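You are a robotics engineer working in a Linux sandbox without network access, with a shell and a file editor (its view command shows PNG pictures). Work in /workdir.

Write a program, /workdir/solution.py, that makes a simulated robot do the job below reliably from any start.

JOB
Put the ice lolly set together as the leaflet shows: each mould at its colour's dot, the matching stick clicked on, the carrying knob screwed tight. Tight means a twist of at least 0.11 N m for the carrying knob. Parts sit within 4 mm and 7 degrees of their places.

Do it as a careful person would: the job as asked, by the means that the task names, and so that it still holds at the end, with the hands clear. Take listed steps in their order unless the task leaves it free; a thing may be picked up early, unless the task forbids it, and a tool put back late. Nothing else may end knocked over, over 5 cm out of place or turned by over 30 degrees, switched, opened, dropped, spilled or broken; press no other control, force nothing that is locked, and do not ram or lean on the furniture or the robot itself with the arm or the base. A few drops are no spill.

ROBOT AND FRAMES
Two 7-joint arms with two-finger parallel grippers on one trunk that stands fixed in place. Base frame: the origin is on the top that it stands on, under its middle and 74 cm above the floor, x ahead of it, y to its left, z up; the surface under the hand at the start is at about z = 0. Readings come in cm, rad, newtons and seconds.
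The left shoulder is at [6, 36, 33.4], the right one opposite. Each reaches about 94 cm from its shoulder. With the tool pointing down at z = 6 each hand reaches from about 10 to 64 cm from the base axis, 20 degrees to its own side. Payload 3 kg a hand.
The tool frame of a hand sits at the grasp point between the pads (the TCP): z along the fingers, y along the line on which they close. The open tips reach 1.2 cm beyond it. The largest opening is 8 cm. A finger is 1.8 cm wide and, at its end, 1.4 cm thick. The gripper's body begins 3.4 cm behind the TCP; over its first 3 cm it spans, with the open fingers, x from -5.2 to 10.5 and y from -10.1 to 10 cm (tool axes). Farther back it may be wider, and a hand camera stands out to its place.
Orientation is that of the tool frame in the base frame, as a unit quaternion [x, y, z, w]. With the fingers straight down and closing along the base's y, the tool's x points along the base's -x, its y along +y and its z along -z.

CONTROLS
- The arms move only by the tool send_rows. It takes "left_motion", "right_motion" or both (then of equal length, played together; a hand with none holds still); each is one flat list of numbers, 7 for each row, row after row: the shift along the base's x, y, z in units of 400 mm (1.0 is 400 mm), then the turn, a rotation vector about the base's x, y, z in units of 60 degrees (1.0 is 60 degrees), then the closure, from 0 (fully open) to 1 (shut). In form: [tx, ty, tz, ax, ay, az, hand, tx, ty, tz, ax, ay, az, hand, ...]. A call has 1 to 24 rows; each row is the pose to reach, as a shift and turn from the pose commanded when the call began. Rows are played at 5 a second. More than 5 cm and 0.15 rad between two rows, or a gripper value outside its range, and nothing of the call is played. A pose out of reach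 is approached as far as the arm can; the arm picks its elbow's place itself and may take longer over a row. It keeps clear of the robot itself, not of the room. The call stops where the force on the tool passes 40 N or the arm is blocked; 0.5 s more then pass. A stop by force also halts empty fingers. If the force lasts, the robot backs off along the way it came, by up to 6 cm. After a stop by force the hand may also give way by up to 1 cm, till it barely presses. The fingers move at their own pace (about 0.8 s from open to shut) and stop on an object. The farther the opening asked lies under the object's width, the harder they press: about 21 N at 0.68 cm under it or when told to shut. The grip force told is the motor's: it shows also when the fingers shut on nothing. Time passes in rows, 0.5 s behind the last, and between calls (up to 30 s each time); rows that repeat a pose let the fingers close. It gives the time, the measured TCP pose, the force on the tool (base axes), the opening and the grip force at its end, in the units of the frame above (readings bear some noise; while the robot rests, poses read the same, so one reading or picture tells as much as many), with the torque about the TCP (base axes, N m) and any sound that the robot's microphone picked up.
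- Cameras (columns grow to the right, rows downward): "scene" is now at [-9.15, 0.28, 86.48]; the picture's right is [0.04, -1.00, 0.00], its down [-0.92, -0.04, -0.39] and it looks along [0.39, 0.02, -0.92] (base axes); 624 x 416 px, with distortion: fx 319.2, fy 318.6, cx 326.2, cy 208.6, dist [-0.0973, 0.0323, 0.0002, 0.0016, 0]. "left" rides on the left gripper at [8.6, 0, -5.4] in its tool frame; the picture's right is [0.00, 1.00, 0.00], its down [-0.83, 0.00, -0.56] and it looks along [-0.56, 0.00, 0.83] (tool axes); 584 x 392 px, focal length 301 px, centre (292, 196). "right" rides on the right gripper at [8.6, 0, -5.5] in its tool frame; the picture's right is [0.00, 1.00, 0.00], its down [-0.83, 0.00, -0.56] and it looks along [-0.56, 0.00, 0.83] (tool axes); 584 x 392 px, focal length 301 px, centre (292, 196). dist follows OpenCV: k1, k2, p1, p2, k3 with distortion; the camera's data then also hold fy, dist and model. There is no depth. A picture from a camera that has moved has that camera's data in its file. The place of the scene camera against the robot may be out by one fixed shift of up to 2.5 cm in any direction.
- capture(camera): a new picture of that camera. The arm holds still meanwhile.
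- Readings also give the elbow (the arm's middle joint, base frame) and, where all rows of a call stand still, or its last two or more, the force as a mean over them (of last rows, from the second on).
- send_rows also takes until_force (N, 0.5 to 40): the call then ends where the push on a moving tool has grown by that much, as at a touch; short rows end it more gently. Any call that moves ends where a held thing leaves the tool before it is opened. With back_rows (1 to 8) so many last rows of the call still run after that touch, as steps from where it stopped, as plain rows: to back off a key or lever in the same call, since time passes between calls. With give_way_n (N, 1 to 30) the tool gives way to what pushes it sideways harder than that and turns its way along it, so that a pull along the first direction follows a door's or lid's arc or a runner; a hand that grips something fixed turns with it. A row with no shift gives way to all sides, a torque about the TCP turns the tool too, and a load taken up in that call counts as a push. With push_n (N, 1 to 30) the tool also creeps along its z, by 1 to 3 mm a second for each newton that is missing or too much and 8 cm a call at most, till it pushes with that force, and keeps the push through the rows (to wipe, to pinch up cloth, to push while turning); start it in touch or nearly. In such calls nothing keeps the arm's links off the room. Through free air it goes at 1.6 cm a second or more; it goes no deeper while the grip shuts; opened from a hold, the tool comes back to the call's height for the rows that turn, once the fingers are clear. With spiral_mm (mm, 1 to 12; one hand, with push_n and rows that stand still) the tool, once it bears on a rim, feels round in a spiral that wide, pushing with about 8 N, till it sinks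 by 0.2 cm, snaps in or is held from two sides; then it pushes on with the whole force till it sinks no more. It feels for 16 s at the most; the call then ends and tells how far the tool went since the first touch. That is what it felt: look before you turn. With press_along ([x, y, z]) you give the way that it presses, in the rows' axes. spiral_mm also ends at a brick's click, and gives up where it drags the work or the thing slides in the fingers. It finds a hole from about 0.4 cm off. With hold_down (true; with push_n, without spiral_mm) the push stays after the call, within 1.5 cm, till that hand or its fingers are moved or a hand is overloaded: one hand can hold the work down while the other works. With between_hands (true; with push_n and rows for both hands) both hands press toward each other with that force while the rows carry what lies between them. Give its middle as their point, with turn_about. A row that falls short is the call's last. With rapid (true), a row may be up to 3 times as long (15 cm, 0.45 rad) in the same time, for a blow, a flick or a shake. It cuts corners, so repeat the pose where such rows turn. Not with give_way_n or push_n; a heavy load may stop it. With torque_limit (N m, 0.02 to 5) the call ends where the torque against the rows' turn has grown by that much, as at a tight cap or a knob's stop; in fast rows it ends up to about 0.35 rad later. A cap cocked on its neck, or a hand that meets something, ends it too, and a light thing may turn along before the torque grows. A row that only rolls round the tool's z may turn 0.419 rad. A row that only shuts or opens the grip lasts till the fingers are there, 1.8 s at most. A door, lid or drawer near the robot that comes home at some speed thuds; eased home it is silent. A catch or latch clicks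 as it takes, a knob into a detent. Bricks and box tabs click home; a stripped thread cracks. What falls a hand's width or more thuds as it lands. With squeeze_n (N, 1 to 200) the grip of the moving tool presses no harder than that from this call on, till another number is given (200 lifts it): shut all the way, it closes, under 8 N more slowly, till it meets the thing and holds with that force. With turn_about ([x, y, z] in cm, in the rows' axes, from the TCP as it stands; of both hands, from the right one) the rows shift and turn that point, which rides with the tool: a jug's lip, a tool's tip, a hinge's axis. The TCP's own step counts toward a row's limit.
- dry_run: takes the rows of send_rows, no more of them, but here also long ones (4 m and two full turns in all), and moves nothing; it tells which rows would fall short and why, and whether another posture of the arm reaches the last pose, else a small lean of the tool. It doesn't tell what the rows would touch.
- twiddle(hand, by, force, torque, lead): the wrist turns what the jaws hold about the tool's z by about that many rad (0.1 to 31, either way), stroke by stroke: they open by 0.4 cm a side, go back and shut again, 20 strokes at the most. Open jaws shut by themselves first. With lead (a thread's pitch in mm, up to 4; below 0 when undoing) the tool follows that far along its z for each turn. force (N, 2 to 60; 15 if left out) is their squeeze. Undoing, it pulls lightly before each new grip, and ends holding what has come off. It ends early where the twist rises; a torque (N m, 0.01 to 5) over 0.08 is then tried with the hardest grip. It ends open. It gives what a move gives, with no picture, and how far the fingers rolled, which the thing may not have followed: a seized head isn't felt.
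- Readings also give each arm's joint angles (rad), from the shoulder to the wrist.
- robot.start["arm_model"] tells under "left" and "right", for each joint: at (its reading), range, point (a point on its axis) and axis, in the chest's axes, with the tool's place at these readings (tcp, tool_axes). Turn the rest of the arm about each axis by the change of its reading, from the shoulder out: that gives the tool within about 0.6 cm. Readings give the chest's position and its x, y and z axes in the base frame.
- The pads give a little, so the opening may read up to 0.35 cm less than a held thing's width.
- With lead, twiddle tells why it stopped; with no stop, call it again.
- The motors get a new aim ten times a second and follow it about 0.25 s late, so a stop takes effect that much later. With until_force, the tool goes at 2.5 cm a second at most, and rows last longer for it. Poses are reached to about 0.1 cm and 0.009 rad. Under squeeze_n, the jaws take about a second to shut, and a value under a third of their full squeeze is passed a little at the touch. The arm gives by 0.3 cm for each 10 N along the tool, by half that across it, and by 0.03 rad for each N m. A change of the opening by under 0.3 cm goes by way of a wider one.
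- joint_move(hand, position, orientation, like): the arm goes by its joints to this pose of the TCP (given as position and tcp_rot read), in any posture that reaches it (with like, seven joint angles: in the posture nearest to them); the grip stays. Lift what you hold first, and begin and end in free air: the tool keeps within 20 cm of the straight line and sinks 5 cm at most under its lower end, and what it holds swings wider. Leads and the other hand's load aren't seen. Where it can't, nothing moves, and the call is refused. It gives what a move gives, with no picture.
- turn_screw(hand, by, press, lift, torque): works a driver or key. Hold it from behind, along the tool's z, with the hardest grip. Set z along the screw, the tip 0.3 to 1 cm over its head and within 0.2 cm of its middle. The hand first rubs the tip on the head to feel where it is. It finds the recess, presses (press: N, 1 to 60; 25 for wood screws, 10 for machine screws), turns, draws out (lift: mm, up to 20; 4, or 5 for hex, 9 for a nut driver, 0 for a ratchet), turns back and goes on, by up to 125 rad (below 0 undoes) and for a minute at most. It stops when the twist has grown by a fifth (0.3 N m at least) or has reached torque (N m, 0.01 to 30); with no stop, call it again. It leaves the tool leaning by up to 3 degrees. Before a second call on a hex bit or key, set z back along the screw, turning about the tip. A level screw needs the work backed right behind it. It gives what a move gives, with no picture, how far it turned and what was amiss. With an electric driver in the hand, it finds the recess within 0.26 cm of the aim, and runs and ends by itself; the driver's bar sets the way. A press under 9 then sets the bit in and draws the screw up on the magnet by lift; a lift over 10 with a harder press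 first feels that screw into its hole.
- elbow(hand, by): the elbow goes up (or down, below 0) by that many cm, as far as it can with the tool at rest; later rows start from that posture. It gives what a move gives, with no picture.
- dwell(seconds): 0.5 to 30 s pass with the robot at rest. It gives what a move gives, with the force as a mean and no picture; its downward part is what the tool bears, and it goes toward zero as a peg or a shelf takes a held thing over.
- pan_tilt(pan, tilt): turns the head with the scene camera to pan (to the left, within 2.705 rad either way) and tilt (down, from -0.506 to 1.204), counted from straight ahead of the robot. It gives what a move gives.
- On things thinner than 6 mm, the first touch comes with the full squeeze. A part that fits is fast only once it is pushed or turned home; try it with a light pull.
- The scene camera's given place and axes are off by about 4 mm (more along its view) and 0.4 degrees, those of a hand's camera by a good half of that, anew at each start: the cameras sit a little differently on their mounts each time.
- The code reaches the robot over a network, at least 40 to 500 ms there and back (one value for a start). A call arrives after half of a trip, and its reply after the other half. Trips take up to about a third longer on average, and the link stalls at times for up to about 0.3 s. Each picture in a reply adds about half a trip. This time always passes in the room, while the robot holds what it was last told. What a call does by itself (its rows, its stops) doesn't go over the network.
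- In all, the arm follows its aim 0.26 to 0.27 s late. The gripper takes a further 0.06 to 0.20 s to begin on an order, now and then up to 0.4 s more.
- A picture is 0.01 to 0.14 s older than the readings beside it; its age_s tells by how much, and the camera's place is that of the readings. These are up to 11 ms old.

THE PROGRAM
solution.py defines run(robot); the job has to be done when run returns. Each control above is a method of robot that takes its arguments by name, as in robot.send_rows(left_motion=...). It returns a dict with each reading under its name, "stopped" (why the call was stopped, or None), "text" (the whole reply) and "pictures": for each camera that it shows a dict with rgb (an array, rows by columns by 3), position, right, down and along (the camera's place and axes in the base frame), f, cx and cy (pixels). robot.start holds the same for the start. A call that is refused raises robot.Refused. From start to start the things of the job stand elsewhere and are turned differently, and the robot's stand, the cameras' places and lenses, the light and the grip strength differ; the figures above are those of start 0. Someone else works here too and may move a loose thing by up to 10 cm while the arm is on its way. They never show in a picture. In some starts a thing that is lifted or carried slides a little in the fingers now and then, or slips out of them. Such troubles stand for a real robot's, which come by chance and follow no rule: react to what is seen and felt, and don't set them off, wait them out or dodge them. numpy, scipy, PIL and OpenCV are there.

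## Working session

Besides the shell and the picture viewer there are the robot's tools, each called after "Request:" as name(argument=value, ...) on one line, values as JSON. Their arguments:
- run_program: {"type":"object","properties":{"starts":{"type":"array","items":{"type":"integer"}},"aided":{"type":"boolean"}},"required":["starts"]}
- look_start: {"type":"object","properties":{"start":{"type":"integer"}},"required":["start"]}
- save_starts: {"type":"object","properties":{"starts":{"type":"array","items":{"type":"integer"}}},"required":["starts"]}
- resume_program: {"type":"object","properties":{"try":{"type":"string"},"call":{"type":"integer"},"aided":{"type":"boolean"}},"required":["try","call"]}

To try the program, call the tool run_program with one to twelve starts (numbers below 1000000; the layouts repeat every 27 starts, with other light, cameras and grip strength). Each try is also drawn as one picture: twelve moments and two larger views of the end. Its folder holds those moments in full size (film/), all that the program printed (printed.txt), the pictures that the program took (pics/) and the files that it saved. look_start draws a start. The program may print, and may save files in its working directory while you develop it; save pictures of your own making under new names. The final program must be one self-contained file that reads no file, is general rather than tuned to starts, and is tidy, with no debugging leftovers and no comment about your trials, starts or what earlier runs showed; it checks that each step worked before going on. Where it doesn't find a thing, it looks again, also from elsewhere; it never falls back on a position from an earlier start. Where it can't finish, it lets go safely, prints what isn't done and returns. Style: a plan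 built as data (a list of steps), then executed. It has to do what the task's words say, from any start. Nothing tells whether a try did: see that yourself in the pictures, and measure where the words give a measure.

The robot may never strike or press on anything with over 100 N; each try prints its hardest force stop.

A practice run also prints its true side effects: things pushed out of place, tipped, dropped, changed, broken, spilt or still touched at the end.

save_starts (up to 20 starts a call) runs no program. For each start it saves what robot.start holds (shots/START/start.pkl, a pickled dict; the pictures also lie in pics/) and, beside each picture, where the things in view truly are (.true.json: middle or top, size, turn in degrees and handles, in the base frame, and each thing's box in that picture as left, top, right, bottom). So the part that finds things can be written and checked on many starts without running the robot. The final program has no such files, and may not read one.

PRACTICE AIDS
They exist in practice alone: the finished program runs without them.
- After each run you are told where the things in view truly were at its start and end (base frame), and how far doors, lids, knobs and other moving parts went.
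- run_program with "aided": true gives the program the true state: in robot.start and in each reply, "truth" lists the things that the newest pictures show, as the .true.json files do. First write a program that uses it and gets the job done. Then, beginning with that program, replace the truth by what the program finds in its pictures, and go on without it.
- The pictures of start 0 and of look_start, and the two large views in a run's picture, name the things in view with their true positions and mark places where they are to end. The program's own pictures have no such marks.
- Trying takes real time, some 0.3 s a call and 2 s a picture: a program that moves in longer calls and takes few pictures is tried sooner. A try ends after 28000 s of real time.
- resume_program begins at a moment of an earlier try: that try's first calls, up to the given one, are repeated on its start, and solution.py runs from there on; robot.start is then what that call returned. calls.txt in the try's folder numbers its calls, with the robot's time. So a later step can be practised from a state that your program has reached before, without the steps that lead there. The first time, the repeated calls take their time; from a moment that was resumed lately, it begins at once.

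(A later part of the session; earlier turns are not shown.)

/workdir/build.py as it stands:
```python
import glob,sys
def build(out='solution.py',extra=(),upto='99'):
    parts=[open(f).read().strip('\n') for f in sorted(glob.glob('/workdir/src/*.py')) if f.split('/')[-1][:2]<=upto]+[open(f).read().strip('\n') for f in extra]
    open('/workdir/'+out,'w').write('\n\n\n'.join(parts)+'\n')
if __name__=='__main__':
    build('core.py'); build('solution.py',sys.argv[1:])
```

Request:
run_program(starts=[15,23,2,24], aided=true)

```text
start 15: the program ran to its end; ended at 233 s after 111 calls; force stops 0; side effects: il yellow is still touched; picture: runs/009_start15/film.png
truly, at the start (base frame, cm): lolly rack middle [24.6, 0.4, 3.2], turned -47.0 degrees; red lolly mould middle [32.8, 30.0, 4.5], turned -100.0 degrees; orange lolly mould middle [41.6, 36.3, 4.5], turned -100.0 degrees; yellow lolly mould middle [31.4, 22.4, 4.5], turned -100.0 degrees; green lolly mould middle [43.0, 7.1, 4.0], turned 26.0 degrees; blue lolly mould middle [34.3, 37.7, 4.5], turned -100.0 degrees; purple lolly mould middle [40.2, 28.7, 4.5], turned -100.0 degrees; red lolly stick middle [41.9, -38.2, 5.9], turned -94.0 degrees; orange lolly stick middle [33.9, -37.7, 5.9], turned -94.0 degrees; yellow lolly stick middle [42.3, -30.4, 5.9], turned -94.0 degrees; green lolly stick middle [34.8, -22.1, 5.9], turned -94.0 degrees; blue lolly stick middle [48.2, -7.9, 2.9], turned 5.0 degrees; purple lolly stick middle [34.3, -29.9, 5.9], turned -94.0 degrees; carrying knob middle [25.5, 31.4, 5.7], turned 80.0 degrees; lolly leaflet middle [61.5, 6.9, 13.3], turned -89.0 degrees; orange t-shirt middle [61.8, -40.3, 3.6]
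truly, at the end (base frame, cm): lolly rack middle [24.6, 0.4, 3.2], turned -47.0 degrees; red lolly mould middle [32.8, 30.0, 4.5], turned -100.0 degrees; orange lolly mould middle [41.6, 36.3, 4.5], turned -100.0 degrees; yellow lolly mould middle [32.6, -3.3, 13.1], turned -51.0 degrees; green lolly mould middle [43.0, 7.1, 4.0], turned 26.0 degrees; blue lolly mould middle [34.3, 37.7, 4.5], turned -100.0 degrees; purple lolly mould middle [40.2, 28.7, 4.5], turned -100.0 degrees; red lolly stick middle [41.9, -38.2, 5.9], turned -94.0 degrees; orange lolly stick middle [33.9, -37.7, 5.9], turned -94.0 degrees; yellow lolly stick middle [42.3, -30.4, 5.9], turned -94.0 degrees; green lolly stick middle [34.8, -22.1, 5.9], turned -94.0 degrees; blue lolly stick middle [48.2, -7.9, 2.9], turned 5.0 degrees; purple lolly stick middle [34.3, -29.9, 5.9], turned -94.0 degrees; carrying knob middle [25.5, 31.4, 5.7], turned 80.0 degrees; drying stand middle [38.3, -30.1, 3.4], turned -94.0 degrees; lolly leaflet middle [61.5, 6.9, 13.3], turned -89.0 degrees
truly, parts that move: second window sash turns from 0 (shut) to 80 (open) degrees: 0 at the start, 0 to 0 on the way, 0 at the end
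Trying to set the yellow mould at its dot: it did not go into its seat.
Trying to set the yellow mould at its dot: it did not go into its seat.
Trying to set the yellow mould at its dot: it did not go into its seat.
Trying to set the yellow mould at its dot: it did not go into its seat.
Trying to set the yellow mould at its dot: it did not go into its seat.
Trying to set the yellow mould at its dot: it did not go into its seat.
Trying to set the yellow mould at its dot: it did not go into its seat.
Trying to set the yellow mould at its dot: it did not go into its seat.
Not done: set the yellow mould at its dot; set the orange mould at its dot; set the red mould at its dot; set the purple mould at its dot; set the blue mould at its dot; set the green mould at its dot; click the yellow stick on; click the orange stick on; click the red stick on; click the purple stick on; click the blue stick on; click the green stick on; screw the carrying knob tight.
calls 111 pics 29 cpu 45

start 23: the program ran to its end; ended at 376 s after 205 calls; force stops 0; side effects: il red is still touched; picture: runs/009_start23/film.png
truly, at the start (base frame, cm): lolly rack middle [24.1, -3.5, 3.2], turned -2.0 degrees; red lolly mould middle [34.5, 23.5, 4.5], turned -90.0 degrees; orange lolly mould middle [32.3, 41.2, 4.0], turned 69.0 degrees; yellow lolly mould middle [34.5, 15.7, 4.5], turned -90.0 degrees; green lolly mould middle [42.0, 15.7, 4.5], turned -90.0 degrees; blue lolly mould middle [34.5, 31.3, 4.5], turned -90.0 degrees; purple lolly mould middle [42.0, 23.5, 4.5], turned -90.0 degrees; red lolly stick middle [38.5, -39.3, 5.9], turned -90.0 degrees; yellow lolly stick middle [38.5, -31.5, 5.9], turned -90.0 degrees; green lolly stick middle [24.7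, -21.4, 3.0], turned -25.0 degrees; blue lolly stick middle [37.9, -16.1, 4.7], turned -114.0 degrees; purple lolly stick middle [21.6, -34.1, 3.0], turned -88.0 degrees; carrying knob middle [20.0, 19.6, 5.2], turned 175.0 degrees; lolly leaflet middle [60.0, -8.8, 13.3], turned -92.0 degrees; orange t-shirt middle [61.8, -45.3, 3.6]; drying stand middle [34.5, -31.5, 3.4], turned -90.0 degrees
truly, at the end (base frame, cm): lolly rack middle [24.2, -3.5, 3.2], turned -2.0 degrees; red lolly mould middle [16.9, 0.1, 12.2], turned 177.0 degrees; orange lolly mould middle [24.4, 0.0, 4.5], turned 178.0 degrees; yellow lolly mould middle [31.6, -0.3, 4.5], turned 178.0 degrees; green lolly mould middle [42.0, 15.7, 4.5], turned -90.0 degrees; blue lolly mould middle [34.5, 31.3, 4.5], turned -90.0 degrees; purple lolly mould middle [42.0, 23.5, 4.5], turned -90.0 degrees; red lolly stick middle [38.5, -39.3, 5.9], turned -90.0 degrees; green lolly stick middle [24.7, -21.4, 3.0], turned -25.0 degrees; blue lolly stick middle [37.9, -16.1, 4.7], turned -114.0 degrees; purple lolly stick middle [21.6, -34.1, 3.0], turned -88.0 degrees; carrying knob middle [20.0, 19.6, 5.2], turned 175.0 degrees; mould block middle [34.5, 23.5, 1.1], turned -90.0 degrees; drying stand middle [34.5, -31.5, 3.4], turned -90.0 degrees; second window sash middle [85.3, 8.4, 75.0], turned to 0.0 degrees (shut 0.0, open 80.0); lolly leaflet middle [60.0, -8.8, 13.3], turned -92.0 degrees
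truly, parts that move: second window sash turns from 0 (shut) to 80 (open) degrees: 0 at the start, 0 to 0 on the way, 0 at the end
Trying to set the yellow mould at its dot: it did not go into its seat.
Trying to set the yellow mould at its dot: it did not go into its seat.
Trying to set the yellow mould at its dot: it did not go into its seat.
Trying to set the orange mould at its dot: it did not go into its seat.
Trying to set the orange mould at its dot: it did not go into its seat.
Trying to set the orange mould at its dot: it did not go into its seat.
Trying to set the orange mould at its dot: it did not go into its seat.
Trying to set the orange mould at its dot: it did not go into its seat.
Trying to set the red mould at its dot: it did not go into its seat.
Trying to set the red mould at its dot: it did not go into its seat.
Trying to set the red mould at its dot: it did not go into its seat.
Trying to set the red mould at its dot: it did not go into its seat.
Trying to set the red mould at its dot: it did not go into its seat.
Trying to set the red mould at its dot: it did not go into its seat.
Trying to set the red mould at its dot: it did not go into its seat.
Trying to set the red mould at its dot: it did not go into its seat.
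Not done: set the red mould at its dot; set the purple mould at its dot; set the blue mould at its dot; set the green mould at its dot; click the yellow stick on; click the orange stick on; click the red stick on; click the purple stick on; click the blue stick on; click the green stick on; screw the carrying knob tight.
calls 205 pics 53 cpu 94

start 2: the program ran to its end; ended at 361 s after 166 calls; force stops 0; side effects: il orange is still touched; picture: runs/009_start2/film.png
truly, at the start (base frame, cm): lolly rack middle [20.4, 8.0, 3.2], turned 13.0 degrees; red lolly mould middle [29.5, 33.5, 4.5], turned -90.0 degrees; orange lolly mould middle [37.0, 41.3, 4.5], turned -90.0 degrees; yellow lolly mould middle [29.5, 25.7, 4.5], turned -90.0 degrees; green lolly mould middle [37.2, 18.5, 4.0], turned 49.0 degrees; blue lolly mould middle [29.5, 41.3, 4.5], turned -90.0 degrees; purple lolly mould middle [37.0, 33.5, 4.5], turned -90.0 degrees; red lolly stick middle [33.7, -30.2, 5.9], turned -93.0 degrees; orange lolly stick middle [26.9, -35.6, 5.7], turned -2.0 degrees; yellow lolly stick middle [34.1, -22.4, 5.9], turned -93.0 degrees; green lolly stick middle [26.5, -14.2, 5.9], turned -93.0 degrees; blue lolly stick middle [34.5, -14.6, 5.9], turned -93.0 degrees; purple lolly stick middle [10.9, -21.8, 1.9], turned 165.0 degrees; carrying knob middle [21.4, 31.7, 3.4], turned -137.0 degrees; lolly leaflet middle [53.4, -0.7, 13.3], turned -89.0 degrees; drying stand middle [30.1, -22.2, 3.4], turned -93.0 degrees
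truly, at the end (base frame, cm): lolly rack middle [20.4, 8.1, 3.2], turned 13.0 degrees; red lolly mould middle [29.5, 33.5, 4.5], turned -90.0 degrees; orange lolly mould middle [19.9, 11.4, 12.5], turned -168.0 degrees; yellow lolly mould middle [26.7, 13.0, 4.5], turned -167.0 degrees; green lolly mould middle [37.2, 18.5, 4.0], turned 49.0 degrees; blue lolly mould middle [29.5, 41.3, 4.5], turned -90.0 degrees; purple lolly mould middle [37.0, 33.5, 4.5], turned -90.0 degrees; red lolly stick middle [33.7, -30.2, 5.9], turned -93.0 degrees; orange lolly stick middle [26.9, -35.6, 5.7], turned -2.0 degrees; yellow lolly stick middle [34.1, -22.4, 5.9], turned -93.0 degrees; green lolly stick middle [26.5, -14.2, 5.9], turned -93.0 degrees; blue lolly stick middle [34.5, -14.6, 5.9], turned -93.0 degrees; purple lolly stick middle [10.9, -21.8, 1.9], turned 165.0 degrees; carrying knob middle [21.4, 31.7, 3.4], turned -137.0 degrees; mould block middle [29.5, 33.5, 1.1], turned -90.0 degrees; second window sash middle [80.3, 18.4, 75.0], turned to 0.0 degrees (shut 0.0, open 80.0)
truly, parts that move: second window sash turns from 0 (shut) to 80 (open) degrees: 0 at the start, 0 to 0 on the way, 0 at the end
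Trying to set the yellow mould at its dot: it did not go into its seat.
Trying to set the yellow mould at its dot: it did not go into its seat.
Trying to set the yellow mould at its dot: it did not go into its seat.
Trying to set the yellow mould at its dot: it did not go into its seat.
Trying to set the yellow mould at its dot: it did not go into its seat.
Trying to set the orange mould at its dot: no way for the right arm.
Trying to set the orange mould at its dot: it did not go into its seat.
Trying to set the orange mould at its dot: it did not go into its seat.
Trying to set the orange mould at its dot: it did not go into its seat.
Trying to set the orange mould at its dot: it did not go into its seat.
Trying to set the orange mould at its dot: it did not go into its seat.
Trying to set the orange mould at its dot: it did not go into its seat.
Trying to set the orange mould at its dot: it did not go into its seat.
Not done: set the orange mould at its dot; set the red mould at its dot; set the purple mould at its dot; set the blue mould at its dot; set the green mould at its dot; click the yellow stick on; click the orange stick on; click the red stick on; click the purple stick on; click the blue stick on; click the green stick on; screw the carrying knob tight.
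calls 166 pics 42 cpu 106

start 24: the program ran to its end; ended at 116 s after 48 calls; force stops 0; side effects: none; picture: runs/009_start24/film.png
truly, at the start (base frame, cm): lolly rack middle [35.0, -5.0, 3.2], turned 25.0 degrees; red lolly mould middle [34.0, 28.7, 4.5], turned -89.0 degrees; orange lolly mould middle [31.6, 48.1, 4.0], turned -69.0 degrees; yellow lolly mould middle [34.2, 20.9, 4.5], turned -89.0 degrees; green lolly mould middle [41.7, 21.1, 4.5], turned -89.0 degrees; blue lolly mould middle [33.8, 36.5, 4.5], turned -89.0 degrees; purple lolly mould middle [41.5, 28.9, 4.5], turned -89.0 degrees; red lolly stick middle [51.2, -40.6, 2.5], turned -174.0 degrees; orange lolly stick middle [32.8, -39.8, 5.9], turned -82.0 degrees; yellow lolly stick middle [52.0, -26.4, 1.9], turned 64.0 degrees; green lolly stick middle [30.7, -24.4, 5.9], turned -82.0 degrees; blue lolly stick middle [45.5, -23.2, 1.9], turned -86.0 degrees; purple lolly stick middle [31.8, -32.1, 5.9], turned -82.0 degrees; carrying knob middle [21.7, 28.0, 5.2], turned -23.0 degrees; lolly leaflet middle [61.6, 0.4, 13.3], turned -91.0 degrees; orange t-shirt middle [61.7, -40.3, 3.5]
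truly, at the end (base frame, cm): lolly rack middle [35.0, -5.0, 3.2], turned 25.0 degrees; red lolly mould middle [34.0, 28.7, 4.5], turned -89.0 degrees; orange lolly mould middle [31.6, 48.1, 4.0], turned -69.0 degrees; yellow lolly mould middle [34.2, 20.9, 4.5], turned -89.0 degrees; green lolly mould middle [41.7, 21.1, 4.5], turned -89.0 degrees; blue lolly mould middle [33.8, 36.5, 4.5], turned -89.0 degrees; purple lolly mould middle [41.5, 28.9, 4.5], turned -89.0 degrees; red lolly stick middle [51.2, -40.6, 2.5], turned -174.0 degrees; orange lolly stick middle [32.8, -39.8, 5.9], turned -82.0 degrees; yellow lolly stick middle [52.0, -26.4, 1.9], turned 64.0 degrees; green lolly stick middle [30.7, -24.4, 5.9], turned -82.0 degrees; blue lolly stick middle [45.5, -23.2, 1.9], turned -86.0 degrees; purple lolly stick middle [31.8, -32.1, 5.9], turned -82.0 degrees; carrying knob middle [21.7, 28.0, 5.2], turned -23.0 degrees; lolly leaflet middle [61.6, 0.4, 13.3], turned -91.0 degrees; drying stand middle [35.7, -31.6, 3.4], turned -82.0 degrees
truly, parts that move: second window sash turns from 0 (shut) to 80 (open) degrees: 0 at the start, 0 to 0 on the way, 0 at the end
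Trying to set the yellow mould at its dot: no grip that an arm can reach.
Trying to set the yellow mould at its dot: no grip that an arm can reach.
Trying to set the yellow mould at its dot: no grip that an arm can reach.
Trying to set the yellow mould at its dot: no grip that an arm can reach.
Trying to set the yellow mould at its dot: no grip that an arm can reach.
Trying to set the yellow mould at its dot: no grip that an arm can reach.
Trying to set the yellow mould at its dot: no grip that an arm can reach.
Trying to set the yellow mould at its dot: no grip that an arm can reach.
Not done: set the yellow mould at its dot; set the orange mould at its dot; set the red mould at its dot; set the purple mould at its dot; set the blue mould at its dot; set the green mould at its dot; click the yellow stick on; click the orange stick on; click the red stick on; click the purple stick on; click the blue stick on; click the green stick on; screw the carrying knob tight.
calls 48 pics 12 cpu 51
```

```bash
cd /workdir
sed -n '30,100p' runs/009_start15/dev.txt | cut -c1-230
```

```text
[30 58s]    joint_move right [ 44.23 -10.    32.76] o 7.98 F [0.5, 0.5, -0.7] Tz -0.02    dq 0.01
[31 58s]   pic 7 right
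[32 88s]    joint_move right [ 57.02 -36.07  68.55] o 7.98 F [0.8, 0.5, 0.2] Tz -0.03    dq 0.01
[33 90s]    joint_move left [34.81 -0.   27.32] o 8.0 F [-0.2, 0.3, 0.2] Tz -0.01    dq 0.01
[34 93s]    joint_move left [34.81  0.01 21.3 ] o 8.0 F [0.5, 0.9, 0.0] Tz 0.05    dq 0.01
[35 93s]   pic 8 left
[36 96s]    joint_move left [19.76 -4.62 22.94] o 8.0 F [-0.9, 0.3, -0.7] Tz 0.03    dq 0.00
[37 96s]   pic 9 left
[38 100s]    joint_move left [56.99 36.01 68.48] o 8.0 F [0.4, -0.8, -0.6] Tz -0.04    dq 0.00
[39 103s]    joint_move right [32.04  8.36 46.86] o 7.98 F [-0.2, 0.5, 0.5] Tz 0.0    dq 0.03
[40 105s]    joint_move right [32.06  8.33 20.85] o 7.98 F [-0.1, 0.6, 0.8] Tz -0.01    dq 0.04
[41 105s]   pic 10 right
[42 109s]    joint_move right [24.36 -5.67 23.28] o 7.98 F [-0.1, 0.0, -0.3] Tz 0.01    dq 0.00
[43 109s]   pic 11 right
[43 109s] survey redm:0.87 oram:0.78 yelm:0.87 grem:0.87 blum:0.86 purm:0.88 reds:0.81 oras:0.64 yels:0.47 gres:0.86 blus:0.86 purs:0.80 knok:0.78 (30.1s)
[43 109s] pick yellow mould right z3.6 w2.5 p0 s0.0 k0 q[ 1.21  0.52 -0.05  1.88  0.04  0.74 -0.25] (3.8s)
[44 115s]    send_rows right [24.37 -5.66 23.28] o 3.92 F [0.0, 0.0, 0.6] Tz 0.02    
[45 118s]    joint_move right [31.45 22.31 13.11] o 3.92 F [-1.0, -0.1, 0.0] Tz 0.04    dq 0.04
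[46 118s]   pic 12 right
[46 118s] refit yellow mould 1.00 moved [-0.03 -0.15  0.11 -0.02  0.    0.  ] ERR [ 0.08 -0.25  0.16] tilt 1/0 yaw -0 (0.1s)
[47 120s]    send_rows right [31.48 22.23 13.27] o 3.92 F [-0.3, -0.4, 0.5] Tz 0.0    
[48 123s]    send_rows right [31.5  22.25  8.22] o 3.92 F [-0.3, 0.7, -0.1] Tz -0.01 {'until_force': 3.5}   
[49 124s]    send_rows right [31.5  22.25  8.23] o 2.46 F [-0.2, -0.4, -0.5] Tz -0.01    
[50 126s]    send_rows right [31.48 22.19  8.45] o 2.46 F [1.0, 0.3, -1.2] Tz 0.0 {'until_force': 10}   
[51 128s]    send_rows right [31.39 22.1  12.31] o 2.46 F [-0.2, 0.5, 0.6] Tz 0.0 {'until_force': 10}   
[52 131s]    send_rows right [31.42 22.33 16.18] o 2.46 F [-0.1, 0.0, 0.3] Tz 0.03 {'until_force': 10}   
[53 131s]   pic 13 right
[53 131s] inspect yellow mould 0.78 held [-0.3   0.01  3.71] z[ 0.03 -0.02 -1.  ] ERR [0.07 0.16 0.06] tilt 1/1 yaw -2 (0.1s)
[54 136s]    joint_move right [31.95 -2.3  16.22] o 2.46 F [1.0, -0.8, 0.6] Tz 0.0    dq 0.10
[55 136s]   pic 14 right
[55 136s] inspect yellow mould 0.66 held [-1.11  0.12  4.11] z[ 0.08 -0.02 -1.  ] ERR [ 0.67 -0.67 -0.42] tilt 3/1 yaw -2 (2.3s)
[55 136s] find_seat [32.03 -2.51  4.5 ] ERR [0.03 0.01 0.  ] tilt 0/0 yaw 0 (0.1s)
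[56 140s]    send_rows right [31.39 -2.04 16.76] o 2.46 F [-0.2, -0.5, -0.3] Tz 0.03    
[57 142s]    send_rows right [31.36 -1.97 13.83] o 2.46 F [0.2, 0.8, -0.4] Tz 0.0 {'until_force': 3.5}   
[58 144s]    send_rows right [31.35 -1.98 12.76] o 2.46 F [0.1, -0.2, 1.1] Tz 0.04 {'until_force': 5} stopped in row 6 (right hand): the force on the tool changed by as much as was asked; the commanded pose now lies on the row's l
[59 146s]    send_rows right [31.65 -1.98 16.67] o 2.46 F [-0.6, 0.4, -0.6] Tz -0.02    
[59 146s] PRINT Trying to set the yellow mould at its dot: it did not go into its seat.
[60 146s]   pic 15 right
[60 146s] inspect yellow mould 0.66 held [-1.39  0.14  4.25] z[ 0.09 -0.02 -1.  ] ERR [ 0.94 -0.79 -0.68] tilt 1/3 yaw -3 (2.4s)
[61 154s]    joint_move right [31.7  -9.41 33.72] o 2.46 F [0.7, 1.1, -0.5] Tz 0.01    dq 0.01
[62 156s]    joint_move right [30.81 -9.9  17.01] o 2.46 F [0.0, 0.0, -1.2] Tz 0.0    dq 0.02
[63 159s]    joint_move right [31.74 -2.64 28.82] o 2.46 F [-1.0, -0.1, -0.2] Tz 0.0    dq 0.03
[64 161s]    joint_move right [32.72 -3.19 16.87] o 2.46 F [0.7, -0.5, 0.3] Tz 0.0    dq 0.00
[65 161s]   pic 16 right
[65 161s] inspect yellow mould 0.7 held [-0.75 -0.07  3.91] z[ 0.06 -0.01 -1.  ] ERR [-0.34  0.49 -0.3 ] tilt 2/4 yaw 0 (0.3s)
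[65 161s] find_seat [32.12 -2.46  4.5 ] ERR [0.11 0.06 0.  ] tilt 0/0 yaw 0 (0.1s)
[66 163s]    send_rows right [32.34 -2.89 16.49] o 2.46 F [-0.4, 0.4, -1.1] Tz 0.01    
[67 166s]    send_rows right [32.42 -2.74 13.62] o 2.46 F [0.0, 0.7, 0.5] Tz 0.0 {'until_force': 3.5}   
[68 168s]    send_rows right [32.45 -2.91 12.76] o 2.46 F [0.9, -0.5, 1.3] Tz 0.0 {'until_force': 5} stopped in row 5 (right hand): the force on the tool changed by as much as was asked; the commanded pose now lies on the row's li
[69 169s]    send_rows right [32.29 -3.12 16.4 ] o 2.46 F [0.2, -0.6, -0.1] Tz 0.0    
[69 169s] PRINT Trying to set the yellow mould at its dot: it did not go into its seat.
[70 169s]   pic 17 right
[70 169s] inspect yellow mould 0.71 held [-1.07 -0.1   4.06] z[ 0.08 -0.   -1.  ] ERR [-0.47  0.77 -0.42] tilt 1/2 yaw 2 (0.3s)
[71 172s]    joint_move right [32.51 -3.07 16.66] o 2.46 F [0.2, 0.3, -0.1] Tz -0.02    dq 0.01
[72 172s]   pic 18 right
[72 172s] inspect yellow mould 0.7 held [-1.12 -0.08  4.09] z[ 0.08 -0.01 -1.  ] ERR [-0.56  0.8  -0.4 ] tilt 1/3 yaw 2 (0.1s)
[72 172s] find_seat [32.07 -2.45  4.5 ] ERR [0.06 0.06 0.  ] tilt 0/0 yaw 0 (0.1s)
[73 174s]    send_rows right [32.54 -3.12 16.6 ] o 2.46 F [0.0, 0.6, -0.2] Tz 0.02    
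[74 176s]    send_rows right [32.42 -3.09 13.88] o 2.46 F [-0.5, 0.6, -0.2] Tz 0.03 {'until_force': 3.5}   
[75 178s]    send_rows right [32.41 -3.08 12.74] o 2.46 F [-0.5, 0.6, 2.8] Tz 0.01 {'until_force': 5} stopped in row 5 (right hand): the force on the tool changed by as much as was asked; the commanded pose now lies on the row's l
[76 180s]    send_rows right [32.75 -3.23 16.8 ] o 2.46 F [0.5, -0.4, 0.4] Tz -0.01    
[76 180s] PRINT Trying to set the yellow mould at its dot: it did not go into its seat.
[77 180s]   pic 19 right
[77 180s] inspect yellow mould 0.72 held [-1.14 -0.07  4.1 ] z[ 0.08 -0.01 -1.  ] ERR [-0.53  0.74 -0.47] tilt 1/3 yaw 3 (0.2s)
[78 183s]    joint_move right [32.51 -3.15 16.63] o 2.46 F [0.2, 0.2, -1.0] Tz 0.03    dq 0.03
[79 183s]   pic 20 right
[79 183s] inspect yellow mould 0.73 held [-1.14 -0.06  4.09] z[ 0.08 -0.01 -1.  ] ERR [-0.54  0.72 -0.54] tilt 1/4 yaw 2 (0.2s)
[79 183s] find_seat [32.11 -2.49  4.5 ] ERR [0.11 0.04 0.  ] tilt 0/0 yaw 0 (0.1s)
[80 185s]    send_rows right [32.6  -3.12 16.68] o 2.46 F [0.6, 1.2, -0.3] Tz 0.02    
[81 187s]    send_rows right [32.53 -3.12 13.74] o 2.46 F [0.1, -0.3, 0.6] Tz 0.04 {'until_force': 3.5}   
[82 189s]    send_rows right [32.48 -3.03 12.75] o 2.46 F [-0.7, 0.5, 0.8] Tz 0.01 {'until_force': 5} stopped in row 6 (right hand): the force on the tool changed by as much as was asked; the commanded pose now lies on the row's l
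```

```bash
cd /workdir && ls && wc -l src/*.py tools/*.py
```

```text
build.py
core.py
pics
py
runs
shots
solution.py
src
start0
tools
view
    12 src/00_head.py
   170 src/10_geometry.py
   138 src/20_arm.py
   128 src/30_space.py
   102 src/40_things.py
   248 src/45_vision.py
   260 src/50_finding.py
    70 src/55_scene.py
   146 src/60_robot.py
   215 src/65_planning.py
   190 src/70_looking.py
   160 src/80_handling.py
    32 src/90_plan.py
    49 tools/colstat.py
    30 tools/dev.py
    67 tools/devlog.py
   127 tools/exlib.py
    17 tools/kin0.py
    17 tools/montage.py
    26 tools/ortho.py
    26 tools/overlay2.py
    11 tools/overlay3.py
    25 tools/overlay_arm.py
     7 tools/showlog.py
    23 tools/testfind.py
    35 tools/testplan.py
  2331 total
```

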